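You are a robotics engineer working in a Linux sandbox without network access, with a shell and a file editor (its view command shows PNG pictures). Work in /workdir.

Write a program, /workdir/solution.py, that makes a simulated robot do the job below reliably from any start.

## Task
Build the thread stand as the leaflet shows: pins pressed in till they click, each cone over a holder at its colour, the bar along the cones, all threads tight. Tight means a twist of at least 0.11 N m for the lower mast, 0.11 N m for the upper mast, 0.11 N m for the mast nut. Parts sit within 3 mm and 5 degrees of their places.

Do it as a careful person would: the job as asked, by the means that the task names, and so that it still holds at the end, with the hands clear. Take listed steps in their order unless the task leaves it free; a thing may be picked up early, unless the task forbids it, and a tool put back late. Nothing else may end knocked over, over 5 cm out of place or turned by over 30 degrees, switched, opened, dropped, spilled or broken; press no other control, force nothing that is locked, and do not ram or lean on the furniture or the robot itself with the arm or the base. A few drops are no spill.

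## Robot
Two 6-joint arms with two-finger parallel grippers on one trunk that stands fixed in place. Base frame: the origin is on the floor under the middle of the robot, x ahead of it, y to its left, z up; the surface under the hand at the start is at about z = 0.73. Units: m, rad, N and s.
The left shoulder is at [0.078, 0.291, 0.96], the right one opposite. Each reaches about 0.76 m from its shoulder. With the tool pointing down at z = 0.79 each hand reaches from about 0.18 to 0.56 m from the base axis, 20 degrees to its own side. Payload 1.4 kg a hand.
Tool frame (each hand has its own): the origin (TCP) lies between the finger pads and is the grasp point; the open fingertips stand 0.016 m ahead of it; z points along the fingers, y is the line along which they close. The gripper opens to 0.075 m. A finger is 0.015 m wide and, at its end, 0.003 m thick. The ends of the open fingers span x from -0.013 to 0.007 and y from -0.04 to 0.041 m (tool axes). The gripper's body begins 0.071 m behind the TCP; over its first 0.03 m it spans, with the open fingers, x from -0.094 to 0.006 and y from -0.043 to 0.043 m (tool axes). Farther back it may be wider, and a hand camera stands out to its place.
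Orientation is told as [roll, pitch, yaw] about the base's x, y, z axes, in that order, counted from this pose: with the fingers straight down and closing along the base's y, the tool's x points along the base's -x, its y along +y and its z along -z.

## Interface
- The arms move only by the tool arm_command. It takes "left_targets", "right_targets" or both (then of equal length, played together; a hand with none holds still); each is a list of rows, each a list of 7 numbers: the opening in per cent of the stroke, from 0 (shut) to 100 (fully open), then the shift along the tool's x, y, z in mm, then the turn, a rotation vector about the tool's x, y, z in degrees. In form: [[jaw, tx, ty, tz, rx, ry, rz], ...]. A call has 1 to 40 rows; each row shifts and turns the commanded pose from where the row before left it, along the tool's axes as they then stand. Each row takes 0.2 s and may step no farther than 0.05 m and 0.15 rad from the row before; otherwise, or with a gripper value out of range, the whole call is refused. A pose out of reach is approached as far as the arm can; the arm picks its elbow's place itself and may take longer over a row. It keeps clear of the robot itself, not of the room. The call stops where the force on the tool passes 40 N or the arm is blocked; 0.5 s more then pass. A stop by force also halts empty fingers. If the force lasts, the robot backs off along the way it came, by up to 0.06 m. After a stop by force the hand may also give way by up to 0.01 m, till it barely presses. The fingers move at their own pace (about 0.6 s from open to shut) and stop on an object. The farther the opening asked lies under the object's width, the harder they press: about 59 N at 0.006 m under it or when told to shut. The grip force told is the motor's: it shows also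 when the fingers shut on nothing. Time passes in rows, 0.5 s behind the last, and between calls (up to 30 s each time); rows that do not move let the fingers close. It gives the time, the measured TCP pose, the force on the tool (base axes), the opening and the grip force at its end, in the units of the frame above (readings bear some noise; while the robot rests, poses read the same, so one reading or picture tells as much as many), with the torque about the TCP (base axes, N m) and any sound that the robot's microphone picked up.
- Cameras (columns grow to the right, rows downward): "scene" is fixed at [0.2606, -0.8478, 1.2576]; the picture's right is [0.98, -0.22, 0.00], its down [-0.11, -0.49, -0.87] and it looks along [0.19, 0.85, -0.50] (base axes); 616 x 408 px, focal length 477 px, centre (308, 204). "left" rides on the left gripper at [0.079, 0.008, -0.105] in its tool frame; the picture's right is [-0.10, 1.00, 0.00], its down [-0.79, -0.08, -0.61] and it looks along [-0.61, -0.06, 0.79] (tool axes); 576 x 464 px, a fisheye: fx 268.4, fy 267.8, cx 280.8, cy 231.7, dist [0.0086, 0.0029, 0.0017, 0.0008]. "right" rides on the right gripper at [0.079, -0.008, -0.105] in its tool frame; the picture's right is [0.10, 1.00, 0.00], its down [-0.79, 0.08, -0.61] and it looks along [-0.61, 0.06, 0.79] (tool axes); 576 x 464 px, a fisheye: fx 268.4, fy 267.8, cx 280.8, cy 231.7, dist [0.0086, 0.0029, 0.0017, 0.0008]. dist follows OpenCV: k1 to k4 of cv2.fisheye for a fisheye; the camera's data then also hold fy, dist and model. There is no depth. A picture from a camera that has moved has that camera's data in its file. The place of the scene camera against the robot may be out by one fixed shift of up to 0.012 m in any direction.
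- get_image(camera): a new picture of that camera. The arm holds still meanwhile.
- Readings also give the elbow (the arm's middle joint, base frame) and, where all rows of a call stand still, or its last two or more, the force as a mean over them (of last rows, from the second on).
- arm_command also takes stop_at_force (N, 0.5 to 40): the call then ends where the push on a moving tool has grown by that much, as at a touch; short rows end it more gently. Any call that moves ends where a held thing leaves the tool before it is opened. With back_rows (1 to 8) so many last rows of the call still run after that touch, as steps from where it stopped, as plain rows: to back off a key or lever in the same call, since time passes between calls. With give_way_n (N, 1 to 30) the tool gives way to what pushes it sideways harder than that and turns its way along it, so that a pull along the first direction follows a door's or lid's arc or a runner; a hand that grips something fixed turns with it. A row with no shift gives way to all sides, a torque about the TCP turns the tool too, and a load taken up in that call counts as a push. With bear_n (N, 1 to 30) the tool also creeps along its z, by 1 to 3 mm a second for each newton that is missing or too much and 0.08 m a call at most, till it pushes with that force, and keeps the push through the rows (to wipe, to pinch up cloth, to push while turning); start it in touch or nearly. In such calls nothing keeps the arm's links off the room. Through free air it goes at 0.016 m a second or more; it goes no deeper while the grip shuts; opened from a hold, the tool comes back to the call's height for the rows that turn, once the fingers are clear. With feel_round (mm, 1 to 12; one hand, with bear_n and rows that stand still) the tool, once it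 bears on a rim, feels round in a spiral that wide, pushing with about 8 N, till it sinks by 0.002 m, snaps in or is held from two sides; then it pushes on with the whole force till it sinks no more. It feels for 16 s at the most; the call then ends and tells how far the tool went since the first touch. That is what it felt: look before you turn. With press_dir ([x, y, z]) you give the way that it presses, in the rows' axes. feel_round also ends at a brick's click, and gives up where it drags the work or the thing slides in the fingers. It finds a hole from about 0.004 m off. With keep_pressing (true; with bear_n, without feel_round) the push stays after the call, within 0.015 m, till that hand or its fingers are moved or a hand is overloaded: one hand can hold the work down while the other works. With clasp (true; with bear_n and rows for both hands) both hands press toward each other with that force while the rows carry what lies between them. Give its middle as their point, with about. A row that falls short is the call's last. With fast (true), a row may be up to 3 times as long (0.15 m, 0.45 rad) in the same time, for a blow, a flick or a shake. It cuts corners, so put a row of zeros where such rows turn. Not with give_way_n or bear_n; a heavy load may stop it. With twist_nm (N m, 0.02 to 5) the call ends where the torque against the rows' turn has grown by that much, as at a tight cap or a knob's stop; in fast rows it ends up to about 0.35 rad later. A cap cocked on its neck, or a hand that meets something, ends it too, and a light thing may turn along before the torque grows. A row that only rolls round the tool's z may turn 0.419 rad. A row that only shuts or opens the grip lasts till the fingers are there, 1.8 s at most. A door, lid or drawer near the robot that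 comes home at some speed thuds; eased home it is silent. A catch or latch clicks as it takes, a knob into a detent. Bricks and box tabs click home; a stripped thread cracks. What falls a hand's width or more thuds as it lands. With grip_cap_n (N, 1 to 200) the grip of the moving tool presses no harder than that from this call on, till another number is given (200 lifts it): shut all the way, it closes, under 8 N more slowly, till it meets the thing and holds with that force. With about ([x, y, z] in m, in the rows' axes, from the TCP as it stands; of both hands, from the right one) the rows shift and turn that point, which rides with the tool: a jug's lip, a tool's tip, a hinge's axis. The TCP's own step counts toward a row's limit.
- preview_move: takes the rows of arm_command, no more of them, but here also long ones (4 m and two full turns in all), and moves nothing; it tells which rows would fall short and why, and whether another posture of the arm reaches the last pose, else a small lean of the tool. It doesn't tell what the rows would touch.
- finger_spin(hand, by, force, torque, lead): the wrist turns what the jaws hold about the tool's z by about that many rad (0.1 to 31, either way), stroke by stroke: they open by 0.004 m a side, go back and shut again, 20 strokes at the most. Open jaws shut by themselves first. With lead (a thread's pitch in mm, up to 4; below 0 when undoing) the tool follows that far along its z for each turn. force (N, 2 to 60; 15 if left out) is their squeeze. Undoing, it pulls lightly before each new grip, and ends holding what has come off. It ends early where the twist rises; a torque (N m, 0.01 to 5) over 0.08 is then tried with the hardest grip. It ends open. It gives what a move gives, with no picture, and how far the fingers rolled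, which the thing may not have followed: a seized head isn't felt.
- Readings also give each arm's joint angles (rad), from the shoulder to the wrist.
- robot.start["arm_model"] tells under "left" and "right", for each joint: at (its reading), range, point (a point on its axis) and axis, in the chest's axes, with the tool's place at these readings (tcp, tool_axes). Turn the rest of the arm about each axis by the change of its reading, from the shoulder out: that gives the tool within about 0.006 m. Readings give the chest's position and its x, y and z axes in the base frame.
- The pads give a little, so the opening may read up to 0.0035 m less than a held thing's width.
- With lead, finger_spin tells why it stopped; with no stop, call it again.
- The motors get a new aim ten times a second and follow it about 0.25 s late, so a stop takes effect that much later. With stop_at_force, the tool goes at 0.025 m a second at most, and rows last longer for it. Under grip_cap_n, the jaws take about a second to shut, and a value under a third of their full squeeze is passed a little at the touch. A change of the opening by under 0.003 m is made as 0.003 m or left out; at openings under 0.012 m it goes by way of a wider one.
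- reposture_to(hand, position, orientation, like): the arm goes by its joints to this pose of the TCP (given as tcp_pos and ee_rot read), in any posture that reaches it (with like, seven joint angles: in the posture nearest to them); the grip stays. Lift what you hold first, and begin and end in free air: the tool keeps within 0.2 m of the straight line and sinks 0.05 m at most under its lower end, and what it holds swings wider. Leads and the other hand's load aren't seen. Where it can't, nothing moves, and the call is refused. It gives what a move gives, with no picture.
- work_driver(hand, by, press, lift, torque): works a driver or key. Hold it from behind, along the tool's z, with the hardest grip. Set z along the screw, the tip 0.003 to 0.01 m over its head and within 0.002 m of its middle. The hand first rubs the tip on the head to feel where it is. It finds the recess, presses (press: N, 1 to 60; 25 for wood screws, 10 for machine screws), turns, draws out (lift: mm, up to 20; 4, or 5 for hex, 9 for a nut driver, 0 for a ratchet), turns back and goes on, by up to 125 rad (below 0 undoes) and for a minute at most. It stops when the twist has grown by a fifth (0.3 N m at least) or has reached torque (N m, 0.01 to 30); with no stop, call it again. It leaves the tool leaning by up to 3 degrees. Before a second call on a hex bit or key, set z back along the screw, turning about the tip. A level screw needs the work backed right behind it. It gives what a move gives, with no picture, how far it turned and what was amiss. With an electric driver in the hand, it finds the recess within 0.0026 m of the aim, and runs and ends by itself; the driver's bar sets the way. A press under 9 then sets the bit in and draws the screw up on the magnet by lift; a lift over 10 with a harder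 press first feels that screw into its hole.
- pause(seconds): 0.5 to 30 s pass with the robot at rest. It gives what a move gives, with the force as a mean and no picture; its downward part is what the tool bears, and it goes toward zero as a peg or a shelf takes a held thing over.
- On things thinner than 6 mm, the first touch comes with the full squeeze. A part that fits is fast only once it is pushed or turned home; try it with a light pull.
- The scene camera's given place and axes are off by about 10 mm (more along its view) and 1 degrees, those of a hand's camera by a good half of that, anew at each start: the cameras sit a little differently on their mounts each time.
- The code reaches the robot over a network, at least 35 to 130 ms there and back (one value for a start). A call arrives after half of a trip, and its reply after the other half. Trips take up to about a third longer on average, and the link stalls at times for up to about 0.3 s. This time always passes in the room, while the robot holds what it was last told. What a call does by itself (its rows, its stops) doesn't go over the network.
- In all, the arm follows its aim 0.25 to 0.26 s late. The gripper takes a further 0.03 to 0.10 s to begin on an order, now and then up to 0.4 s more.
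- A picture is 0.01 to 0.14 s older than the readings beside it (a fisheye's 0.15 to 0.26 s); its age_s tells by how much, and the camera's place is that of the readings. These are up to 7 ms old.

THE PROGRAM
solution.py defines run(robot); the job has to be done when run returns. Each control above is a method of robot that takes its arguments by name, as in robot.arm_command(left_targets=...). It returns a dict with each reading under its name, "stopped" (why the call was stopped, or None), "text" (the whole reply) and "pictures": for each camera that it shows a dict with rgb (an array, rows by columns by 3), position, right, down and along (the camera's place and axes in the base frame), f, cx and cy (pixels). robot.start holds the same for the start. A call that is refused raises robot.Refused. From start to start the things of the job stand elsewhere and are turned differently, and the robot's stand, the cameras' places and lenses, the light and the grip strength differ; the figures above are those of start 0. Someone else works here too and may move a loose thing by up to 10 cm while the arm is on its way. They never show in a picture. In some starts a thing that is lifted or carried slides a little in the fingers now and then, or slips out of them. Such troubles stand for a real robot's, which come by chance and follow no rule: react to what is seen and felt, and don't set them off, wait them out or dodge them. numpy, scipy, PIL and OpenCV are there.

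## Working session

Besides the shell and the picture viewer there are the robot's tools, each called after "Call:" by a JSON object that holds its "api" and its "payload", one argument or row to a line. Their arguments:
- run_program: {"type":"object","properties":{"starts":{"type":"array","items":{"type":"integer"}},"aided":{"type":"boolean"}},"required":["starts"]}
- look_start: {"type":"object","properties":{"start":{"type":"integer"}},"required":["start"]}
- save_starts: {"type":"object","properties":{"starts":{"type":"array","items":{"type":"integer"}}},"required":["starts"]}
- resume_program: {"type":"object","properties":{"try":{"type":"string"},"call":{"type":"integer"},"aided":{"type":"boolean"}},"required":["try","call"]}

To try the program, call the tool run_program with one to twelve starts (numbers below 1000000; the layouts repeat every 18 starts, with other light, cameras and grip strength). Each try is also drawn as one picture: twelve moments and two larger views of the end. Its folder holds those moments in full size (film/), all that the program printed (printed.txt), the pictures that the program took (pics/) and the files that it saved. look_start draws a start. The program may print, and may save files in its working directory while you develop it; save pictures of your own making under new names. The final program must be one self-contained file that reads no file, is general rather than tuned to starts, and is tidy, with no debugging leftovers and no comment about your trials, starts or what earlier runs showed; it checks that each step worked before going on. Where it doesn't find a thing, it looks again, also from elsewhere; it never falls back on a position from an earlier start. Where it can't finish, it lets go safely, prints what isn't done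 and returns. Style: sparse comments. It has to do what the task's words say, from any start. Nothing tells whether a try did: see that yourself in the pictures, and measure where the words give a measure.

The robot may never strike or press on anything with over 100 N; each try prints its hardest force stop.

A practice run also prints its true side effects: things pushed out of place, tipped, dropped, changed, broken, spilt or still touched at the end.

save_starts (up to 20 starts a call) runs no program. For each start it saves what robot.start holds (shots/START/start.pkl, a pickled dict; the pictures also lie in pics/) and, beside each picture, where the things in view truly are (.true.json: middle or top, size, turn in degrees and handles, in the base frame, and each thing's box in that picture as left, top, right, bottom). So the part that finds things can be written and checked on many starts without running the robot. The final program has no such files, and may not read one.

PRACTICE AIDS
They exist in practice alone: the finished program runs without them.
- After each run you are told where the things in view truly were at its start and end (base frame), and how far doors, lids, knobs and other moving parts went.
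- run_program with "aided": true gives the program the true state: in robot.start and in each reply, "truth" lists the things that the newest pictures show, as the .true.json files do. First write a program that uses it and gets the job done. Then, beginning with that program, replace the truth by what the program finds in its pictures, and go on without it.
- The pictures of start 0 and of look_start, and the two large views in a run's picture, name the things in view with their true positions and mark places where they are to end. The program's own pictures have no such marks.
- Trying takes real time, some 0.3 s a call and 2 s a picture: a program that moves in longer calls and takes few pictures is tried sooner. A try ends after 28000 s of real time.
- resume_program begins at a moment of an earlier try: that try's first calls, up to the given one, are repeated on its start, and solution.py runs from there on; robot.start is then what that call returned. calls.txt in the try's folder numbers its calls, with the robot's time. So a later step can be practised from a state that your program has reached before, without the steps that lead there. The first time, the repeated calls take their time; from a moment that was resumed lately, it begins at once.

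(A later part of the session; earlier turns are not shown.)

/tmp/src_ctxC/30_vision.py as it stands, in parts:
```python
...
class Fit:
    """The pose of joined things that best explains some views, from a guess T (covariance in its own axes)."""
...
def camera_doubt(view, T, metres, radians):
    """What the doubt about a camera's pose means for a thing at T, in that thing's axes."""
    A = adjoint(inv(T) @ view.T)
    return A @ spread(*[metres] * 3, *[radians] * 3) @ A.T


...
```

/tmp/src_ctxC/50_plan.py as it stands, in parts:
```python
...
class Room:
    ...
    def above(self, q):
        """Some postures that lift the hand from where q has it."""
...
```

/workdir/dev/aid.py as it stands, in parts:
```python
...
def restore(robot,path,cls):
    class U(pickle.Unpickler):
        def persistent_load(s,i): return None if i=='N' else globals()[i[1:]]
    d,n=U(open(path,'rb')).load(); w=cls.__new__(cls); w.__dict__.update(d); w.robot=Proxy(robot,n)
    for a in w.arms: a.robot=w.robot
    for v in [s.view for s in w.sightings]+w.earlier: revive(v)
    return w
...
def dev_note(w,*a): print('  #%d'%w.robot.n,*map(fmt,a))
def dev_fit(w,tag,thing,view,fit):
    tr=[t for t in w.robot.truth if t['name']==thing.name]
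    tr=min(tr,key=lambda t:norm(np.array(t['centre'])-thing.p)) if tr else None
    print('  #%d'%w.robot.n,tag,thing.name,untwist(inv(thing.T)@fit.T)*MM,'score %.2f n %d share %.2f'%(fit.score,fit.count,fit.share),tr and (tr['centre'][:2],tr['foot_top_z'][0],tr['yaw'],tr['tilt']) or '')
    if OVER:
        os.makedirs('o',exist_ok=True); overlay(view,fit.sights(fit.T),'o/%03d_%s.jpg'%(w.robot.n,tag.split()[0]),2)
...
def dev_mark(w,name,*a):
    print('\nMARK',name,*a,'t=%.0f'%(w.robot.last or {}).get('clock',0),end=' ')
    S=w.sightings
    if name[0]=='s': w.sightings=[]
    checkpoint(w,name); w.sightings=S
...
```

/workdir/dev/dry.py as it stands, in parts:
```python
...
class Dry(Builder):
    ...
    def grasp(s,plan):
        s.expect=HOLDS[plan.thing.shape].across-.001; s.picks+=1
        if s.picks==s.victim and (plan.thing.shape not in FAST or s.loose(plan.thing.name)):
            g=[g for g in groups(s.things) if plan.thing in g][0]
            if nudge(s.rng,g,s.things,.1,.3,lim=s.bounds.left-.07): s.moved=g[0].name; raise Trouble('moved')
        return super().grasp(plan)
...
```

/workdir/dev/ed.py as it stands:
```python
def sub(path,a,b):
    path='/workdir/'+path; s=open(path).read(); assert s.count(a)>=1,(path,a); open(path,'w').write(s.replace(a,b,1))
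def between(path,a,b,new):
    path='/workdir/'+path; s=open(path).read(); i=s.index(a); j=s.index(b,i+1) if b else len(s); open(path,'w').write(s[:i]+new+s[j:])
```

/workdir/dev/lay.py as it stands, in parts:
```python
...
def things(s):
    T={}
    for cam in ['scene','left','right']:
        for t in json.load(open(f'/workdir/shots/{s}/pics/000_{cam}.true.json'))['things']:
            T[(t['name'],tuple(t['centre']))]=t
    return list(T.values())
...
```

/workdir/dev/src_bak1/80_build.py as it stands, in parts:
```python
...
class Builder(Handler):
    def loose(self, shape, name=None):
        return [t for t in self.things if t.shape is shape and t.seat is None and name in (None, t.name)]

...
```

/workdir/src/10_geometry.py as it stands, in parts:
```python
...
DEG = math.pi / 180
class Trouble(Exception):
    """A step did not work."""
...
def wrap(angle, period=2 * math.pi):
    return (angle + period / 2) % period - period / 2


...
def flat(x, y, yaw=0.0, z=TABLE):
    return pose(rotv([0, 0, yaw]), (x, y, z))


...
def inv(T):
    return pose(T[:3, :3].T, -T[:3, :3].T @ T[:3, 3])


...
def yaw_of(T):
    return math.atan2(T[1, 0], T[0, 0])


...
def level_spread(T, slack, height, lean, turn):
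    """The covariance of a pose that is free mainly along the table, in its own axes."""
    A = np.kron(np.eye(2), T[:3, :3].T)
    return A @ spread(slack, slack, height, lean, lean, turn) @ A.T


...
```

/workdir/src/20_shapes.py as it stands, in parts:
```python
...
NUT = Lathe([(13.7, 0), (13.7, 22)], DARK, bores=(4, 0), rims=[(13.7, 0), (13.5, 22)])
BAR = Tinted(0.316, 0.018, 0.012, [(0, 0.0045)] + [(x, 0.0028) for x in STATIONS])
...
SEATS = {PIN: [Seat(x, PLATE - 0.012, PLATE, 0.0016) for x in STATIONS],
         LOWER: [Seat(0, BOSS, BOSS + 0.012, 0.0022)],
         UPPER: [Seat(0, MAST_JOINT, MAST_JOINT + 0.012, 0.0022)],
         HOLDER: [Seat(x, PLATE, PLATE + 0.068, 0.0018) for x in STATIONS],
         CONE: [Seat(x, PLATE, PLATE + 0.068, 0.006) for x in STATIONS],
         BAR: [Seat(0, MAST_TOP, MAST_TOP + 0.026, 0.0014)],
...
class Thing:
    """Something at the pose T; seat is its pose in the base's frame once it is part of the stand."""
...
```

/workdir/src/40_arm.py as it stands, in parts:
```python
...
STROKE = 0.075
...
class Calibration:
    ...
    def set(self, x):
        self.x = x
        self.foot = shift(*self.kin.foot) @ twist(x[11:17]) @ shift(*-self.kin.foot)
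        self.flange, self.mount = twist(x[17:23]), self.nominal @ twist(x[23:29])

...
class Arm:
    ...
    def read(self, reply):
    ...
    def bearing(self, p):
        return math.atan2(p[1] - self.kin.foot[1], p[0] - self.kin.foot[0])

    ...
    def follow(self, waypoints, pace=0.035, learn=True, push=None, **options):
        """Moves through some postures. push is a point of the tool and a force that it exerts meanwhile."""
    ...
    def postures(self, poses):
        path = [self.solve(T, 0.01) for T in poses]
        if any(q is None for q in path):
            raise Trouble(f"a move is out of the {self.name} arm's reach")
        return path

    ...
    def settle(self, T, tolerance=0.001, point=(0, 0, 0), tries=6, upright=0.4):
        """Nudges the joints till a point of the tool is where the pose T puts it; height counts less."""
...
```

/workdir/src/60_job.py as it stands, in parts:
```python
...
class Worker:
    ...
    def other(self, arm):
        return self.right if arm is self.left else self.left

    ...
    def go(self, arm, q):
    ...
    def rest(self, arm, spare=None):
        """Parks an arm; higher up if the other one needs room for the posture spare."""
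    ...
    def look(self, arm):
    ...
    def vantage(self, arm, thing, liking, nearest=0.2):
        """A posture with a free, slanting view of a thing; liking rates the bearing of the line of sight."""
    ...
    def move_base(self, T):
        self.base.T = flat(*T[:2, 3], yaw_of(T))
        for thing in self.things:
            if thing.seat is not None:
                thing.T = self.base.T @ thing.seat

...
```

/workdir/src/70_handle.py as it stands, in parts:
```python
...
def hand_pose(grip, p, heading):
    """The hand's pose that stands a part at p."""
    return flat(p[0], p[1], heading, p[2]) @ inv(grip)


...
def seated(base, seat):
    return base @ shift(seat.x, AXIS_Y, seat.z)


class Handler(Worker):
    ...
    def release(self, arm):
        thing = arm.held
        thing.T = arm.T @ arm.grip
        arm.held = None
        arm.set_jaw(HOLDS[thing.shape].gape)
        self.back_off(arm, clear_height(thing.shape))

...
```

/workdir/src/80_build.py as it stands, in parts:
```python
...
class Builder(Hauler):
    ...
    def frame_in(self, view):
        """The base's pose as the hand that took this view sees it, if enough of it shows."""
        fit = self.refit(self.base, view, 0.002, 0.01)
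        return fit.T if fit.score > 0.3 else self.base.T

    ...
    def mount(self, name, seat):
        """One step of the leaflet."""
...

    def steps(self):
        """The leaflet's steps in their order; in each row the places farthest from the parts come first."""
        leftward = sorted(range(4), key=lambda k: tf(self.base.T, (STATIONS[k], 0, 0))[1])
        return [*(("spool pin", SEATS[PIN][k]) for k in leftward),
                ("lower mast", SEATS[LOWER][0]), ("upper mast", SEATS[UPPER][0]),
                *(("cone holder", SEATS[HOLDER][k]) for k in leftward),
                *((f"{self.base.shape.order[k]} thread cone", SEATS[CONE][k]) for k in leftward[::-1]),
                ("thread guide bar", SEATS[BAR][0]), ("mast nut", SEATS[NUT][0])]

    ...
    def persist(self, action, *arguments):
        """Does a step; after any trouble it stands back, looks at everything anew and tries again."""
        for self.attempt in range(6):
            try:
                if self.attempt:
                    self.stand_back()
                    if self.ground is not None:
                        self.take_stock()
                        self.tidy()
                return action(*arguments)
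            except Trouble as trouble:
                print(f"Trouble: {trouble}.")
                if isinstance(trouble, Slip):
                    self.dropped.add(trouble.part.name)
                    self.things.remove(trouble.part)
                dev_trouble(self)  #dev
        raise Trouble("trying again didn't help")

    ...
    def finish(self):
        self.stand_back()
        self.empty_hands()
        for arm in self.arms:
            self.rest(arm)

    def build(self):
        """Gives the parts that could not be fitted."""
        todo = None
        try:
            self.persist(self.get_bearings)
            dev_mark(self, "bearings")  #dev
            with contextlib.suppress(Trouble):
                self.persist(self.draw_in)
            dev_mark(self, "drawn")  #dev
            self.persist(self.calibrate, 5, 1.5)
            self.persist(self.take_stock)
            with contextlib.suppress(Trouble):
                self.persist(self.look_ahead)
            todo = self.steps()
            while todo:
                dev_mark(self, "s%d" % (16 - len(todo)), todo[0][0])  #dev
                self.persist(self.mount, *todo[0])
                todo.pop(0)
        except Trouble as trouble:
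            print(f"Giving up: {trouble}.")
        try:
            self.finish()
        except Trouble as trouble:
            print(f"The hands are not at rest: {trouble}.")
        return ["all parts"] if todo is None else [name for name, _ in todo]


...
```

```bash
cd /workdir && cat dev/dry.py && cat src/30_vision.py && cp -r src /tmp/src_ctxD
```

```text
"""dry run of the planning: perfect arms, known things.  python3 dev/dry.py first last [level]"""
import os; os.environ['OMP_NUM_THREADS']=os.environ['OPENBLAS_NUM_THREADS']='1'
exec(open('/workdir/dev/off.py').read())
import traceback
ALL=pickle.load(open('/workdir/dev/all.pk','rb')); VERB=os.environ.get('V')
def mk(n,T): return Thing(n,Base() if 'base' in n else KINDS[n].shape,T.copy())
def draw(things,title='',ground=None):
    im=np.full((330,520,3),255,np.uint8)
    def P(X): X=np.atleast_2d(X); return np.c_[260-X[:,1]*400,340-X[:,0]*400].astype(np.int32)
    for t in things:
        col={'red':(0,0,255),'blu':(255,0,0),'bro':(30,70,130),'bla':(0,0,0),'thr':(0,200,255),'mas':(255,0,255),'low':(0,0,0),'upp':(150,150,150)}.get(t.name[:3],(0,150,0))
        cv2.polylines(im,[cv2.convexHull(P(tf(t.T,np.vstack(t.shape.slices))))],True,col,2)
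    if ground is not None: cv2.polylines(im,[P(ground[:,0])],True,(220,220,220),1)
    for y in(.3,-.3): cv2.circle(im,tuple(P([.06,y])[0]),4,(0,0,0),-1); cv2.circle(im,tuple(P([.06,y])[0]),240,(200,200,200),1)
    cv2.putText(im,title,(10,20),0,.5,(0,0,0),1); cv2.rectangle(im,(0,0),(519,329),(0,0,0)); return im
def groups(things):
    G=[[t] for t in things if t.shape not in FAST]
    for g in G: g+=[t for t in things if t.shape in FAST and t.seat is None and SLOTS[t.shape][0]==g[0].name]
    return G
def gap(g,things):
    rest=[t for t in things if t not in g]
    return min((Solids(rest).distance(tf(t.T,t.shape.balls[:,:3]))-t.shape.balls[:,3]).min() for t in g)
def nudge(rng,g,things,far,turn,least=.012,lim=None):
    old=[t.T for t in g]
    for _ in range(50):
        a=rng.uniform(0,7); d=far*rng.uniform(.5,1); c=g[0].p
        M=shift(c[0]+d*math.cos(a),c[1]+d*math.sin(a),0)@flat(0,0,rng.uniform(-turn,turn),0)@shift(-c[0],-c[1],0)
        for t,T in zip(g,old): t.T=M@T
        if gap(g,things)>least and .2<g[0].p[0]<.72 and -.6<g[0].p[1]<.55 and (lim is None or g[0].p[1]<lim): return True
        for t,T in zip(g,old): t.T=T
def layout(seed,level):
    rng=np.random.default_rng(seed); things=[mk(*x) for x in ALL[seed%18]]
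    if not any(t.shape is NUT for t in things):
        n=Thing('mast nut',NUT,np.eye(4)); things.append(n)
        while True:
            n.T=flat(rng.uniform(.28,.62),rng.uniform(-.36,.15))
            if gap([n],things)>.025: break
    if level:
        M=shift(rng.normal(0,.008*level),rng.normal(0,.015*level),0)@shift(.45,0,0)@flat(0,0,rng.normal(0,.02*level),0)@shift(-.45,0,0)
        for t in things: t.T=M@t.T
        for g in groups(things): nudge(rng,g,things,.02*level,.1*level,.02)
    return things,rng
class Dummy: T=np.eye(4)
def lying(s): return math.pi/2+min(np.arange(0,.3,.005),key=lambda a:tf(stance(s,math.pi/2+a),s.middle)[2])
class Fit:
    score=0
    def __init__(s,*a): pass
class DryArm(Arm):
    def play(s,poses,jaws=None,**o):
        w=s.w; s.text,s.stopped='',None; w.calls+=1; w.rows+=len(poses)
        if 'twist_nm' in o and w.turned>THREADED[s.held.shape]/PITCH-.3: s.text='torque grew'; return False
        Q=[s.kin.ik(T) for T in poses]
        if any(q is None for q in Q): w.flag('UNREACH %s'%where()); raise Trouble('unreachable row')
        by=where()
        if 'go' not in by.split('<')[:2]:
            c=s.T@s.grip if s.held else s.T; p=c[:3,3]
            near=[t for t in w.things if t is s.held or t.shape in HOLDS and (norm((t.p-p)[:2])<.02 or t.shape is BAR and norm(t.p-p)<.08) or t is w.base and 'haul' in by]
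            g=w.room(s,near,alone='pass_over' in by,load=False).clearance(Q[::2]).min()
            if g<-.004: w.flag('TOUCH %.0f %s'%(g*1e3,by))
        s.way=0.; s.q=Q[-1]; s.command=s.reading=poses[-1]
        if jaws: s.jaw=jaws[-1]
        if s.jaw: s.width=s.jaw
        elif s.held: s.width=HOLDS[s.held.shape].across-.001
        else: s.width=w.expect
        return True
    def realign(s): s.adrift=False
    def strain(s,*a): return np.zeros(6)
def where(): return '<'.join(f.name for f in traceback.extract_stack()[-3:-8:-1] if f.name not in('follow','slide'))
_press=Mating.press
Mating.press=lambda s,z,f:_press(s,z-.0015*(sys._getframe(1).f_code.co_name=='offer'),f)
class Dry(Builder):
    def flag(s,m):
        if m not in s.flags: s.flags.append(m)
    def look(s,arm):
        for a in s.arms:
            if a.held: a.held.T=a.T@a.grip
        return Dummy
    def cover(s,v): pass
    def sight(s,thing,v):
        if thing is s.base and sys._getframe(1).f_code.co_name=='haul' and s.hauled:
            s.hauled=False; return thing.T@shift(0,AXIS_Y,0)@flat(*s.rng.normal(0,.003,2),s.rng.normal(0,.04),0)@shift(0,-AXIS_Y,0)
        s.hauled=sys._getframe(1).f_code.co_name=='haul'
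        return thing.T
    def haul(s,*a): s.expect=.007; super().haul(*a)
    def grasp(s,plan):
        s.expect=HOLDS[plan.thing.shape].across-.001; s.picks+=1
        if s.picks==s.victim and (plan.thing.shape not in FAST or s.loose(plan.thing.name)):
            g=[g for g in groups(s.things) if plan.thing in g][0]
            if nudge(s.rng,g,s.things,.1,.3,lim=s.bounds.left-.07): s.moved=g[0].name; raise Trouble('moved')
        return super().grasp(plan)
    def check_things(s,v): pass
    def frame_in(s,v): return s.base.T
    def search(s,*a): pass
    def pick(s,plan):
        s.src=plan.thing.p.copy(); super().pick(plan)
    def offer(s,arm,seat):
        t=arm.held; s.offers+=1
        if s.offers in s.drops and not t.fallen:
            goal=seated(s.base.T,seat)[:3,3]; rest=[x for x in s.things if x is not t]; top=relief(rest); S=Solids(rest+CHEST)
            for _ in range(500):
                p=s.src+s.rng.uniform(0,.8)*(goal-s.src)+s.rng.normal(0,.04,3); sh=t.shape
                if sh is BAR: sh=EDGEWISE; T=flat(*p[:2],s.rng.uniform(0,7))
                else: T=flat(*p[:2],s.rng.uniform(0,7))@stance(sh,math.pi if sh in(HOLDER,NUT) and s.rng.random()<.25 else lying(sh))
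                z=lookup(top,tf(T,sh.middle)[None,:2])[0]
                if z>.025: continue
                T=raised(T,z)
                if (S.distance(tf(T,sh.balls[:,:3]))-sh.balls[:,3]).min()>-.001 and p[0]>.2: break
            else: return super().offer(arm,seat)
            t.T,t.shape,t.fallen,t.under=T,sh,True,[s.base]*int(z>0); arm.held=None; arm.width=0
            s.asides.append('DROP '+t.name[-6:]+' on'*int(z>0)+' inv'*int(lean_of(T)>3)); s.pics.append(draw(s.things,t.name,s.ground)); raise Slip(t)
        return super().offer(arm,seat)
    def regard_held(s,arm,v,d=False):
        if s.sides and s.side_view(arm) is None: s.flag('noside '+arm.held.name[-6:])
    def press_in(s,m): m.press(PLATE-.012,1)
    def examine(s,*a): return 1,np.zeros(6)
    def find_base(s): s.things=[]; s.survey(); s.things=[s.base]; s.bounds=s.bounds._replace(far=max(s.bounds.far,tf(s.base.T,corners(-.195,.195,-.055,.055,0))[:,0].max()+.04))
    def calibrate(s,count,doubt):
        for arm in s.arms:
            s.rest(s.other(arm)); arm.jaw=STROKE; Q=list(s.calibration_looks(arm,count))
            if len(Q)<count: s.flag('few looks')
            for q in Q[:2]: s.go(arm,q)
    def list_things(s,views): s.things=list(s.world)
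def dev_note(w,*a):
    if VERB and a[0] in('plan','aside','site','rescue','passes'): print('  ',*map(fmt,a))
    if a[0]=='plan' and a[1]<getattr(w,'worst',(9,))[0] and a[1]>-9: w.worst=(round(float(a[1]),2),a[2][1][-6:])
    if a[0]=='site': w.asides.append('site %.2f %.2f'%tuple(a[2])+' bar'*bool(a[3])+' legs %d'%len(a[1]))
    if a[0]=='aside': w.asides.append(a[1].split()[-1])
    if a[0]=='passes': w.asides+=['lay']*len(a[2])
def dev_mark(w,*a): w.stage=a[0]
def dev_lag(*a): pass
def dev_fit(*a): pass
def dev_trouble(w):
    e=sys.exc_info()
    if str(e[1])!='moved': w.flag('%s: %s @%s'%(w.stage,e[1],'<'.join(f.name for f in traceback.extract_tb(e[2])[::-1][:4])))
_print=print
def print(*a,**k):
    if VERB or not str(a[0]).startswith(('Trouble','Giving')): _print(*a,**k)
def setup(seed,level):
    class R: start=pickle.load(open(f'/workdir/shots/{seed%18}/start.pkl','rb')); Refused=KeyError
    w=Dry(R); w.world,w.rng=layout(seed,level); w.base=w.world[[t.name for t in w.world].index('cone stand base')]; w.base.shape.order=COLOURS
    w.flags,w.calls,w.rows,w.picks,w.asides,w.stage,w.moved,w.hauled=[],0,0,0,[],'start','',False
    w.offers=0; w.pics=[]; w.drops=set(w.rng.choice(np.arange(1,20),int(os.environ.get('DROPS',0)),False))
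    w.victim=int(w.rng.integers(1,19)) if level else -1; w.sides=bool(os.environ.get('SIDES'))
    for a in w.arms:
        a.__class__=DryArm; a.w=w; a.lag[:]=0; a.cal.set(a.cal.MEAN+w.rng.normal(size=29)*a.cal.SIGMA*(level>0)*.8)
    return w
def dry(seed,level):
    w=setup(seed,level)
    first=draw(w.world); t0=time.process_time(); left=w.build()
    print(seed,'FAIL '+w.stage if left else 'ok','%.0fs'%(time.process_time()-t0),'rows',w.rows,'aside',w.asides,getattr(w,'worst',''),w.moved and 'moved '+w.moved,*['\n      '+f for f in w.flags[:4]],flush=True)
    if left or VERB: cv2.imwrite(f'/workdir/v/dry{seed}.png',np.hstack([first,*w.pics[-1:],draw(w.things,str(seed),w.ground)]))
    return w
if __name__=='__main__':
    for seed in range(int(sys.argv[1]),int(sys.argv[2])): dry(seed,float(sys.argv[3]) if len(sys.argv)>3 else 0)
# ---------------------------------------------------------------- seeing

class View:
    """A hand camera's picture; T is where the camera is held to be."""

    def __init__(self, picture):
        self.rgb = picture["rgb"]
        self.f, self.c = np.array([picture["f"], picture["fy"]]), np.array([picture["cx"], picture["cy"]])
        self.k = picture["dist"]
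        axes = np.array([picture["right"], picture["down"], picture["along"]]).T
        self.T = pose(Rot.from_matrix(axes).as_matrix(), picture["position"])
        rows, cols = np.indices(self.rgb.shape[:2])
        self.inside = np.hypot(cols - self.c[0], rows - self.c[1]) < 280
        self.inside[:3] = self.inside[-3:] = self.inside[:, :3] = self.inside[:, -3:] = False
        gain = 170 / max(np.percentile(self.rgb[self.inside], 90), 30)
        self.img = cv2.GaussianBlur(self.rgb.astype(np.float32) * np.float32(gain), (0, 0), 0.6)
        self.covers, self.slopes, self.tinted = [], {}, None

    def pixels(self, X):
        r = np.hypot(X[..., 0], X[..., 1]) + 1e-12
        t = np.arctan2(r, X[..., 2])
        bent = t * (1 + np.polyval(np.r_[self.k[::-1], 0], np.minimum(t * t, 2.0)))
        return X[..., :2] * (bent / r)[..., None] * self.f + self.c

    def project(self, X):
        return self.pixels(tf(inv(self.T), X))

    def rays(self, uv):
        m = (np.asarray(uv, float) - self.c) / self.f
        bent = t = norm(m, axis=-1, keepdims=True) + 1e-12
        for _ in range(4):
            t = bent / (1 + np.polyval(np.r_[self.k[::-1], 0], t * t))
        return np.concatenate([m / bent * np.sin(t), np.cos(t)], -1) @ self.T[:3, :3].T

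    @staticmethod
    def sample(image, uv, how=cv2.INTER_LINEAR):
        grid = uv.astype(np.float32).reshape(-1, uv.shape[-2], 2)
        return cv2.remap(image, grid, None, how).reshape(uv.shape[:-1] + image.shape[2:])

    def cover(self, owner, T, slices):
        """Notes what a thing hides of the picture."""
        for X in slices:
            X = tf(inv(self.T) @ T, X)
            uv = self.pixels(X)
            if X[:, 2].min() > -0.02 and np.ptp(uv, axis=0).max() < 500:
                hull = cv2.convexHull(np.round(uv).astype(np.int32))
                self.covers.append((norm(X.mean(0)) if owner != "hand" else norm(X, axis=1).min(), owner, hull))
        self.covers.sort(key=lambda c: -c[0])

    def depth(self, but=()):
        out = np.full(self.inside.shape, 9.0, np.float32)
        for distance, owner, hull in self.covers:
            if owner not in but:
                cv2.fillConvexPoly(out, hull, distance)
        return np.where(self.inside, cv2.erode(out, np.ones((5, 5), np.uint8)), 0).astype(np.float32)

    def tints(self):
        """Each pixel's colour against that of the bare table."""
        if self.tinted is None:
            L = np.log(self.img + 4)
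            F = np.dstack([L.mean(-1), L[..., 0] - L[..., 2], L[..., 1] - (L[..., 0] + L[..., 2]) / 2])
            uv = np.moveaxis(np.indices(F.shape[:2])[::-1], 0, -1)
            place = (uv - self.c) / 280
            basis = np.dstack([np.ones(F.shape[:2]), place, (place ** 2).sum(-1)])
            rays = self.rays(uv[::4, ::4])
            X = self.T[:3, 3] + rays * (self.T[2, 3] - TABLE) / np.maximum(-rays[..., 2:], 1e-3)
            bare = (np.abs(X[..., 0] - 0.5) < 0.17) & (np.abs(X[..., 1]) < 0.46) & (self.depth()[::4, ::4] > 1)
            A, S = basis[::4, ::4][bare], F[::4, ::4][bare]
            model = np.zeros((4, 3))
            model[0] = np.median(S if len(S) > 50 else F[self.inside], 0)
            for width in (3, 2, 1.5, 1) if len(S) > 50 else ():
                w = A / (1 + np.square((S - A @ model) / (0.1, 0.03, 0.02) / width).sum(1, keepdims=True)) ** 2
                model = np.linalg.solve(w.T @ A + np.diag([0, 2, 2, 2]), w.T @ S)
            self.tinted = (F - basis @ model).astype(np.float32)
        return self.tinted

    def forget(self):
        self.slopes, self.tinted = {}, None

    def slope(self, blur):
        if blur not in self.slopes:
            soft = cv2.GaussianBlur(self.img, (0, 0), blur)
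            self.slopes[blur] = [cv2.Sobel(soft, cv2.CV_32F, *d, ksize=1) * (0.6 + 0.7 * blur)
                                 for d in ((1, 0), (0, 1))]
        return self.slopes[blur]


class Sight:
    """A shape's edges as one view should show them; the shape lies at offset in the frame T."""

    def __init__(self, view, depth, shape, T, offset=np.eye(4)):
        self.view = view
        C = inv(view.T) @ T
        E = shape.edges(inv(C @ offset)[:3, 3])
        E = np.c_[tf(offset, E[:, :3]), E[:, 3:6] @ offset[:3, :3].T, E[:, 6:]]
        X = tf(C, E[:, :3])
        uv = view.pixels(X)
        free = view.sample(depth, uv, cv2.INTER_NEAREST) > norm(X, axis=1)
        self.share = free.mean()
        self.E, X, self.uv = E[free], X[free], uv[free]
        tangent = view.pixels(X + 1e-4 * self.E[:, 3:6] @ C[:3, :3].T) - self.uv
        self.tangent = tangent / (norm(tangent, axis=1, keepdims=True) + 1e-12)
        self.normal = self.tangent[:, ::-1] * (1, -1)
        D = np.stack([(view.pixels(X + 1e-5 * C[:3, k]) - self.uv) / 1e-5 for k in range(3)], -1)
        self.flow = np.concatenate([D, np.cross(self.E[:, None, :3], D)], -1)
        self.J = np.einsum("nk,nkj->nj", self.normal, self.flow)
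        self.upright = np.abs(self.E[:, 5]) > 0.5
        self.signed = self.E[:, 6:].any(1)
        self.step = (self.E[:, 6:] / (norm(self.E[:, 6:], axis=1, keepdims=True) + 1e-9)).astype(np.float32)

    def strength(self, G):
        return np.where(self.signed, np.maximum((G * self.step).sum(-1), 0), norm(G, axis=-1))

    def scores(self, moves, blur):
        """How well the picture bears out each small move of the shape."""
        uv = self.uv + (moves @ self.flow.reshape(-1, 6).T).reshape(len(moves), -1, 2)
        gx, gy = (self.view.sample(g, uv) for g in self.view.slope(blur))
        n = self.normal.astype(np.float32)
        across = self.strength(gx * n[:, :1] + gy * n[:, 1:])
        along = norm(gx * n[:, 1:] - gy * n[:, :1], axis=-1)
        s = np.maximum(across - 0.7 * along, 0)
        return (s / (s + 12)).sum(1)

    def offsets(self, reach):
        """The way to the likeliest edge along each normal, in pixels, and its weight."""
        s = np.arange(-reach - 1, reach + 1.01, 0.5)
        P = sum(self.view.sample(self.view.img, self.uv + s[:, None, None] * self.normal + k * self.tangent)
                for k in (-1, 0, 1)) / 3
        S, s = self.strength(P[2:] - P[:-2]), s[1:-1]
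        peaks = np.where((S[1:-1] >= S[:-2]) & (S[1:-1] > S[2:]), S[1:-1], 0)
        k = (np.minimum(peaks, 30) * np.exp(-0.5 * (s[1:-1, None] / (0.6 * reach)) ** 2)).argmax(0) + 1
        i = np.arange(len(k))
        a, b, c = S[k - 1, i], S[k, i], S[k + 1, i]
        return s[k] + 0.25 * np.clip((a - c) / (a - 2 * b + c - 1e-9), -1, 1), np.clip((peaks[k - 1, i] - 3) / 9, 0, 1)


class Fit:
    """The pose of joined things that best explains some views, from a guess T (covariance in its own axes)."""

    def __init__(self, views, things, T, cov, search=True):
        self.pieces = [(v, v.depth([t, *t.under]), t.shape, inv(things[0].T) @ t.T) for v in views for t in things]
        self.guess, self.prior = T, np.linalg.inv(cov)
        self.merit, self.T, self.info, self.score, self.count, self.share = -np.inf, T, np.zeros((6, 6)), 0.0, 0, 0.0
        starts = self.search(cov) if search else [T]
        results = [self.refine(start) for start in starts]
        if results:
            self.merit, self.T, self.info, self.score, self.count, self.share = max(results, key=lambda r: r[0])

    def sights(self, T):
        sights = [Sight(view, depth, shape, T, offset) for view, depth, shape, offset in self.pieces]
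        return [s for s in sights if len(s.E) > 5]

    def search(self, cov):
        rng = np.random.default_rng(0)
        sights = self.sights(self.guess)
        if not sights:
            return []
        root = np.linalg.cholesky(cov)
        flow = np.vstack([s.J for s in sights]) @ root
        size, axes = np.linalg.eigh(flow.T @ flow / len(flow))
        size = np.sqrt(np.maximum(size, 1e-9))
        draws = rng.normal(size=(int(np.clip(150 * np.prod(np.maximum(size / 1.5, 1)), 200, 2500)), 6)) * 1.2
        grain = float(np.clip(np.prod(np.maximum(4 * size, 1.5)) ** (1 / 6) / 2, 1, 3))
        for blur in (round(grain), 1, 1):
            value = sum(s.scores(draws @ axes.T @ root.T, blur) for s in sights) - 0.5 * (draws ** 2).sum(1)
            best = []
            for k in np.argsort(-value)[:200]:
                if all(norm((draws[k] - other) * size) > 2.0 for other in best):
                    best.append(draws[k])
                if len(best) == 5:
                    break
            jitter = rng.normal(size=(60, 6)) * np.minimum(0.8 * blur / size, 0.5) * (np.arange(60) > 0)[:, None]
            draws = np.vstack([b + jitter for b in best])
        return [self.guess @ twist(root @ axes @ b) for b in best[:3]]

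    def refine(self, T):
        """Least squares on the edges; a seventh unknown is how much blur swells the upright outlines."""
        info, score, count, share, merit = np.zeros((7, 7)), 0.0, 0, 0.0, -np.inf
        prior = block_diag(self.prior, 0.4 ** -2)
        for reach in (4, 3, 2, 2):
            sights = self.sights(T)
            if not sights:
                break
            J = np.vstack([np.c_[s.J, s.upright] for s in sights])
            offset, weight = np.hstack([s.offsets(reach) for s in sights])
            off, move, sigma = np.r_[untwist(inv(self.guess) @ T), 0], np.zeros(7), 0.25 * reach
            for _ in range(4):
                w = weight / (1 + ((offset - J @ move) / sigma) ** 2) ** 2 / (2 * sigma) ** 2
                info = J.T @ (w[:, None] * J)
                move = np.linalg.solve(info + prior, J.T @ (w * offset) - prior @ off)
            T = T @ twist(move[:6])
            hits = (weight * np.exp(-0.5 * ((offset - J @ move) / 0.7) ** 2)).sum()
            score, count, share = hits / len(J), len(J), max(s.share for s in sights)
            merit = hits - 0.3 * count - 0.5 * (off + move) @ prior @ (off + move)
        return merit, T, info[:6, :6], score, count, share

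    @property
    def cov(self):
        return np.linalg.inv(self.info + self.prior)


def camera_doubt(view, T, metres, radians):
    """What the doubt about a camera's pose means for a thing at T, in that thing's axes."""
    A = adjoint(inv(T) @ view.T)
    return A @ spread(*[metres] * 3, *[radians] * 3) @ A.T


def fingertips(views):
    """The two open fingertips in a camera's picture, from pictures with changing backgrounds."""
    grey = np.percentile([v.img.mean(-1) for v in views], 75, axis=0).astype(np.float32)
    cx, cy = views[0].c.astype(int)
    dark = np.percentile(grey[cy + 40:cy + 90, cx - 130:cx + 130], 15)
    light = np.percentile(grey[cy - 100:cy - 70, cx - 100:cx + 100], 40)
    fine = cv2.resize(grey, None, fx=4, fy=4, interpolation=cv2.INTER_CUBIC)
    tips = []
    for x0, x1 in ((cx - 125, cx), (cx + 10, cx + 135)):
        window = fine[4 * (cy - 70):4 * (cy + 30), 4 * x0:4 * x1]
        level = (dark + light) / 2
        for _ in range(2):
            _, parts = cv2.connectedComponents((window < level).astype(np.uint8))
            rows, cols = np.nonzero(parts == np.bincount(np.r_[0, parts[-1][parts[-1] > 0]]).argmax())
            top, middle = rows.min(), cols[rows < rows.min() + 12].mean()
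            level = (dark + np.median(window[max(top - 24, 0):top + 1, max(int(middle) - 20, 0):int(middle) + 20])) / 2
        tips.append((x0 + (middle - 1.5) / 4, cy - 70 + (top - 2) / 4))
    return np.array(tips)
```

```bash
cd /workdir && sed -n 1,75p src/10_geometry.py && grep -n "MARK\|nut" runs/037_start127/out.txt | tail -22 && ls runs/037_start127/*.ck && tail -3 runs/037_start127/calls.txt | cut -c1-200
```

```text
"""Builds the thread stand: pins, masts, holders, cones, guide bar and nut."""
import contextlib
import itertools
import math
from collections import namedtuple

import cv2
import numpy as np
from numpy.linalg import norm
from scipy.linalg import block_diag
from scipy.sparse.csgraph import dijkstra
from scipy.spatial.transform import Rotation as Rot

TABLE = 0.73
DOWN = np.diag([-1.0, 1.0, -1.0])
UP = np.array([0.0, 0.0, 1.0])
LEVEL = np.array([1.0, 1.0, 0.0])
DEG = math.pi / 180


class Trouble(Exception):
    """A step did not work."""


class Slip(Trouble):
    def __init__(self, part):
        super().__init__(f"the {part.name} slipped out of the fingers")
        self.part = part


# ---------------------------------------------------------------- geometry

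def unit(v):
    return np.asarray(v, float) / max(norm(v), 1e-12)


def wrap(angle, period=2 * math.pi):
    return (angle + period / 2) % period - period / 2


def rotv(v):
    return cv2.Rodrigues(np.asarray(v, float))[0]


def pose(R=np.eye(3), p=(0, 0, 0)):
    T = np.eye(4)
    T[:3, :3], T[:3, 3] = R, p
    return T


def shift(x, y, z):
    return pose(p=(x, y, z))


def flat(x, y, yaw=0.0, z=TABLE):
    return pose(rotv([0, 0, yaw]), (x, y, z))


def raised(T, dz):
    return shift(0, 0, dz) @ T


def inv(T):
    return pose(T[:3, :3].T, -T[:3, :3].T @ T[:3, 3])


def tf(T, X):
    return np.asarray(X) @ T[:3, :3].T + T[:3, 3]


def twist(x):
    return pose(rotv(x[3:]), x[:3])


def untwist(T):
72:MARK s1 spool pin t=0 checkpoint s1 call 205 real 272 cpu 42
84:MARK s2 spool pin t=0 checkpoint s2 call 227 real 291 cpu 43
96:MARK s3 spool pin t=0 checkpoint s3 call 247 real 312 cpu 44
108:MARK s4 lower mast t=0 checkpoint s4 call 270 real 336 cpu 45
122:MARK s5 upper mast t=0 checkpoint s5 call 330 real 424 cpu 47
136:MARK s6 cone holder t=0 checkpoint s6 call 395 real 515 cpu 49
146:MARK s7 cone holder t=0 checkpoint s7 call 417 real 540 cpu 50
154:    brown thr 0.66 [ 500. -493.  730.] 5;    blue thre 0.78 [ 322. -303.  730.] 4;    black thr 0.52 [ 429. -376.  730.] 9;    red threa 0.74 [ 334. -430.  730.] 4;    thread gu 0.86 [333.  80. 730.] 5;    pin block 0.60 [459. 243. 730.] 9999;    peg board 0.61 [674. 188. 730.] 1;    cone hold 0.71 [431. 404. 730.] 5;    cone hold 0.75 [547. 175. 730.] 5;    mast nut 0.66 [ 605. -362.  730.] 6;  #437 missing []
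163:MARK s8 cone holder t=0 checkpoint s8 call 454 real 598 cpu 63
173:MARK s9 cone holder t=0 checkpoint s9 call 477 real 625 cpu 64
183:MARK s10 brown thread cone t=0 checkpoint s10 call 498 real 646 cpu 66
193:MARK s11 blue thread cone t=0 checkpoint s11 call 516 real 669 cpu 67
210:MARK s12 black thread cone t=0 checkpoint s12 call 556 real 726 cpu 71
220:MARK s13 red thread cone t=0 checkpoint s13 call 578 real 748 cpu 73
230:MARK s14 thread guide bar t=0 checkpoint s14 call 596 real 768 cpu 74
241:MARK s15 mast nut t=0 checkpoint s15 call 624 real 802 cpu 75
242:  #624 plan 1.52 ('right', 'mast nut', 0.4999999999999999, np.float64(-0.11263593011129823))
243:  #626 sight mast nut [-4.15  0.82 -0.81  0.01  0.09  0.01] score 0.51 n 55 share 1.00 ([0.6, -0.361], 0.73, -140.0, 0)
245:  #633 held 1.1 2.7 mast nut [ 0.01 -0.03  0.16 -0.    0.01 -0.  ] score 0.24 n 30 share 0.55 ([0.454, -0.077], 0.996, -105.0, 1)
246:  #636 side mast nut [ 1.26 -0.46  3.5  -0.08 -0.19  0.06] score 0.97 n 8 share 0.14 ([0.454, -0.077], 0.996, -105.0, 1)
247:  #636 again mast nut [ 0.38 -0.14  2.91 -0.   -0.12 -0.  ] score 0.47 n 28 share 0.51 ([0.454, -0.077], 0.996, -105.0, 1)
256:  #734 left 0.56 [ 2.26 -0.4  -0.11  0.   -0.    0.  ] mast nut [ 2.21 -2.33 -0.33  0.03 -0.08  0.06] score 0.52 n 51 share 0.93 ([0.448, -0.076], 0.969, -131.0, 0)
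runs/037_start127/bearings.ck
runs/037_start127/drawn.ck
runs/037_start127/s0.ck
runs/037_start127/s1.ck
runs/037_start127/s10.ck
runs/037_start127/s11.ck
runs/037_start127/s12.ck
runs/037_start127/s13.ck
runs/037_start127/s14.ck
runs/037_start127/s15.ck
runs/037_start127/s2.ck
runs/037_start127/s3.ck
runs/037_start127/s4.ck
runs/037_start127/s5.ck
runs/037_start127/s6.ck
runs/037_start127/s7.ck
runs/037_start127/s8.ck
runs/037_start127/s9.ck
735 1537.4 s arm_command
736 1538.2 s reposture_to
737 1541.3 s arm_command
```

```bash
cd /workdir && cat > /tmp/e.py <<'EOF'
exec(open('/workdir/dev/ed.py').read())
sub('src/80_build.py','''    def steps(self):''','''    def bar_turn(self, bar):
        """By how much the fitted bar is turned off the line of the cones, seen by both hands from above."""
        views = []
        for arm in self.arms:
            self.rest(self.other(arm))
            arm.jaw, wish = STROKE, arm.bearing(bar.p)
            q = self.vantage(arm, bar, lambda way: math.cos(way - wish), 0.17)
            if q is not None:
                self.go(arm, q)
                views.append(self.look(arm))
        found = []
        for view in views:
            T = self.frame_in(view) @ bar.seat
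            cov = level_spread(T, 0.002, 0.0005, 0.003, 0.05) + camera_doubt(view, T, 0.0005, 0.002)
            fit = max((Fit([view], [bar], T @ flat(0, 0, turn * DEG, 0), cov) for turn in range(-90, 90, 6)), key=lambda f: f.merit)
            dev_fit(self, "bar", bar, view, fit)  #dev
            found += [(fit.score, wrap(yaw_of(inv(T) @ fit.T), math.pi))] * int(fit.score > 0.3)
        dev_note(self, "bar turn", [(round(s, 2), round(t / DEG, 1)) for s, t in found])  #dev
        if not found:
            raise Trouble("the bar isn't seen on the mast")
        return np.average([turn for _, turn in found], weights=[score ** 2 for score, _ in found])

    def true_up(self):
        """Checks that the nut has left the bar along the cones; if not, turns the bar back and tightens the nut again."""
        bar, nut = (next(t for t in self.things if t.shape is shape) for shape in (BAR, NUT))
        for _ in range(4):
            self.mount(nut.name, SEATS[NUT][0])
            turn = self.bar_turn(bar)
            if abs(turn) < 2.5 * DEG:
                return
            bar.T = self.base.T @ bar.seat @ flat(0, 0, turn, 0)
            plan = self.plan([bar])
            if plan.arm is None:
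                raise Trouble("the bar can't be turned back")
            arm, start = plan.arm, yaw_of(plan.T)
            end = start + wrap(yaw_of(self.frame_in(self.grasp(plan))) - start, math.pi)
            poses = [hand_pose(arm.grip, bar.p, heading) for heading in np.linspace(start, end, 9)[1:]]
            arm.follow(arm.postures(poses), 0.008, learn=False)
            arm.settle(poses[-1], 0.001, arm.grip[:3, 3])
            dev_note(self, "turned back", wrap(yaw_of(arm.T @ arm.grip) - end) / DEG, arm.moment, arm.force)  #dev
            self.release(arm)
            nut.seat = None
        raise Trouble("the bar doesn't stay along the cones")

    def steps(self):''')
sub('src/80_build.py','''                    self.things.remove(trouble.part)''','''                    self.things = [t for t in self.things if t is not trouble.part]''')
sub('src/80_build.py','''                todo.pop(0)
        except''','''                todo.pop(0)
            todo = [("thread guide bar", SEATS[BAR][0])]
            dev_mark(self, "s16")  #dev
            self.persist(self.true_up)
            todo = []
        except''')
EOF
python3 /tmp/e.py
cat > dev/e23.py <<'EOF'
def run(robot):
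    w=restore0(robot,'/workdir/runs/037_start127/s15.ck')
    for a in w.arms: a.read(robot.start); a.adrift=True; a.command=a.reading; a.jaw=max(a.width,.03)
    nut=w.loose('mast nut')[0]; nut.seat=seated(np.eye(4),SEATS[NUT][0]); w.move_base(w.base.T); w.turned=6.1
    w.robot.n=737
    w.persist(w.true_up); w.finish()
def restore0(robot,path):
    Builder.earlier=[]; Thing.fallen=False; Thing.under=[]
    w=restore(robot,path,Builder); w.dropped=set(); w.base.shape.size=w.base.shape.radius
    return w
EOF
python3 dev/build.py aid.py e23.py
```

```text
(no output)
```

Call:
{"api": "resume_program", "payload": {
  "try": "037_start127",
  "call": 737,
  "aided": true
}}

```text
start 127: the program crashed; ended at 1659 s after 68 calls; force stops 0; side effects: none; picture: runs/041_start127/film.png
truly, at the start (base frame, m): cone stand base middle [0.573, -0.108, 0.749], turned -111.0 degrees; cone holder middle [0.427, 0.403, 0.748], turned -145.0 degrees; brown thread cone middle [0.496, -0.491, 0.785], turned 34.0 degrees; cone holder middle [0.352, 0.305, 0.748], turned 179.0 degrees; blue thread cone middle [0.336, -0.23, 0.785], turned -135.0 degrees; cone holder middle [0.386, 0.181, 0.748], turned -84.0 degrees; black thread cone middle [0.43, -0.385, 0.785], turned 168.0 degrees; cone holder middle [0.366, 0.099, 0.748], turned 7.0 degrees; red thread cone middle [0.331, -0.43, 0.785], turned -6.0 degrees; thread guide bar middle [0.415, -0.163, 0.736], turned -87.0 degrees; spool pin middle [0.465, 0.307, 0.776], turned -5.0 degrees; spool pin middle [0.461, 0.263, 0.776], turned -5.0 degrees; spool pin middle [0.457, 0.219, 0.776], turned -5.0 degrees; spool pin middle [0.453, 0.175, 0.776], turned -5.0 degrees; lower mast middle [0.667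, 0.216, 0.807], turned 14.0 degrees; upper mast middle [0.681, 0.157, 0.804], turned 14.0 degrees
truly, at the end (base frame, m): cone stand base middle [0.432, 0.203, 0.748], turned 177.0 degrees; brown thread cone middle [0.574, 0.188, 0.804], turned 41.0 degrees; blue thread cone middle [0.495, 0.192, 0.803], turned 113.0 degrees; cone holder middle [0.287, 0.206, 0.765], turned -154.0 degrees; black thread cone middle [0.368, 0.2, 0.802], turned 153.0 degrees; red thread cone middle [0.287, 0.206, 0.801], turned -31.0 degrees; thread guide bar middle [0.429, 0.196, 0.962], turned -10.0 degrees; lower mast middle [0.431, 0.197, 0.817], turned -83.0 degrees; upper mast middle [0.43, 0.197, 0.924], turned 49.0 degrees; mast nut middle [0.43, 0.197, 0.979], turned -66.0 degrees; pin block middle [0.454, 0.358, 0.744], turned -94.0 degrees
Trouble: a move is out of the left arm's reach.
Trouble: the thread guide bar slipped out of the fingers.
Traceback (most recent call last):
  File "solution.py", line 2533, in <genexpr>
    bar, nut = (next(t for t in self.things if t.shape is shape) for shape in (BAR, NUT))
                ~~~~^^^^^^^^^^^^^^^^^^^^^^^^^^^^^^^^^^^^^^^^^^^^
StopIteration

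The above exception was the direct cause of the following exception:

Traceback (most recent call last):
  File "solution.py", line 2788, in run
    w.persist(w.true_up); w.finish()
    ~~~~~~~~~^^^^^^^^^^^
  File "solution.py", line 2583, in persist
    return action(*arguments)
  File "solution.py", line 2533, in true_up
    bar, nut = (next(t for t in self.things if t.shape is shape) for shape in (BAR, NUT))
    ^^^^^^^^
RuntimeError: generator raised StopIteration
```

```bash
cd /workdir && cat runs/041_start127/out.txt | cut -c1-330; tail -70 runs/041_start127/log.txt | cut -c1-200 | head -60
```

```text
  #744 bar thread guide bar [ 0.34 -1.72 -0.67 -0.01 -0.09 41.46] score 0.84 n 157 share 0.75 ([0.447, -0.076], 0.957, -75.0, 0)
  #744 bar thread guide bar [ 0.81 -2.97 -0.6  -0.11  0.03 41.44] score 0.84 n 189 share 0.90 ([0.447, -0.076], 0.957, -75.0, 0)
  #744 bar turn [(np.float64(0.84), 41.5), (np.float64(0.84), 41.2)]
  #747 sight thread guide bar [-0.43 -2.02  0.06 -0.03 -0.04 -0.28] score 0.52 n 115 share 0.54 ([0.447, -0.076], 0.957, -75.0, 0)
  #750 gripped 16.80 56.10 [-0.43 -0.06 -1.24  0.12  0.4   0.31]
Trouble: a move is out of the left arm's reach.
   at postures:1104 < true_up:2546 < persist:2583 # 750
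   truth []
checkpoint t751 call 751 real 660 cpu 5
# 753 stopped in row 17 (left hand): the held thing left the tool; the commanded pose is now the measured one
Trouble: the thread guide bar slipped out of the fingers.
   at play:1031 < follow:1090 < go:1282 < rest:1293 < survey:1328 < take_stock:1587 < persist:2581 # 754
   truth []
checkpoint t755 call 755 real 678 cpu 5
  #773 base found 0.55 [-13.29 -29.61  -0.12   0.     0.02   4.97]
    pin block 0.38 [458. 364. 730.] 9;    peg board 0.54 [675. 189. 730.] 5;  #773 missing ['thread guide bar']
  #787 base found 0.53 [ 0.05  0.7  -0.57  0.01  0.06  0.23]
    pin block 0.48 [458. 359. 730.] 5;    peg board 0.55 [675. 190. 730.] 6;  #787 missing ['thread guide bar']
  #805 base found 0.65 [ 0.04  0.14 -0.44 -0.01  0.07 -0.06]
    pin block 0.46 [458. 359. 730.] 5;    peg board 0.56 [675. 189. 730.] 6;  #805 missing ['thread guide bar']
#738 reposture_to {'hand': 'left', 'position': [0.3245, 0.345, 1.0293], 'orientation': [-0.01899999999999999, -0.37499999999999956, 0.18499999999999994], 'like': [-0.1800759352095848, -0.1762240485072
#739 arm_command {'left_targets': 16} 
#740 get_image {'camera': 'left'} 
#741 arm_command {'left_targets': 16} 
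#742 reposture_to {'hand': 'right', 'position': [0.3268, -0.352, 1.0296], 'orientation': [-0.039999999999999994, -0.375, -0.14099999999999996], 'like': [-0.1698127190968421, -0.16378968836888544, 0.0,
#743 arm_command {'right_targets': 11} 
#744 get_image {'camera': 'right'} 
#745 arm_command {'right_targets': 12} 
#746 arm_command {'left_targets': 16} 
#747 get_image {'camera': 'left'} 
#748 arm_command {'left_targets': 5} 
#749 arm_command {'left_targets': 2} 
#750 arm_command {'left_targets': 4} 
#751 get_image {'camera': 'scene'} 
#752 arm_command {'left_targets': 11} 
#753 arm_command {'left_targets': 25} stopped in row 17 (left hand): the held thing left the tool; the commanded pose is now the measured one
#754 pause {'seconds': 0.5} 
#755 get_image {'camera': 'scene'} 
#756 reposture_to {'hand': 'left', 'position': [0.4052, 0.2519, 1.0619], 'orientation': [-0.012, -0.39400000000000013, 0.05399999999999999], 'like': [0.14596107721800455, 0.1438976259639055, 0.0, 1.34
#757 arm_command {'left_targets': 9} 
#758 get_image {'camera': 'left'} 
#759 arm_command {'left_targets': 8} 
#760 get_image {'camera': 'left'} 
#761 arm_command {'left_targets': 9} 
#762 get_image {'camera': 'left'} 
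#763 arm_command {'left_targets': 7} 
#764 get_image {'camera': 'left'} 
#765 arm_command {'left_targets': 6} 
#766 arm_command {'right_targets': 10} 
#767 get_image {'camera': 'right'} 
#768 arm_command {'right_targets': 8} 
#769 get_image {'camera': 'right'} 
#770 arm_command {'right_targets': 9} 
#771 get_image {'camera': 'right'} 
#772 arm_command {'right_targets': 7} 
#773 get_image {'camera': 'right'} 
#774 arm_command {'right_targets': 6} 
#775 arm_command {'left_targets': 13} 
#776 get_image {'camera': 'left'} 
#777 arm_command {'left_targets': 9} 
#778 get_image {'camera': 'left'} 
#779 arm_command {'left_targets': 7} 
#780 get_image {'camera': 'left'} 
#781 arm_command {'left_targets': 7} 
#782 arm_command {'right_targets': 13} 
#783 get_image {'camera': 'right'} 
#784 arm_command {'right_targets': 9} 
#785 get_image {'camera': 'right'} 
#786 arm_command {'right_targets': 7} 
#787 get_image {'camera': 'right'} 
#788 arm_command {'right_targets': 7} 
#789 arm_command {'left_targets': 9} 
#790 get_image {'camera': 'left'} 
#791 arm_command {'left_targets': 7} 
#792 get_image {'camera': 'left'} 
#793 arm_command {'left_targets': 9} 
#794 get_image {'camera': 'left'} 
#795 arm_command {'left_targets': 7} 
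#796 get_image {'camera': 'left'} 
#797 arm_command {'left_targets': 6} 
```

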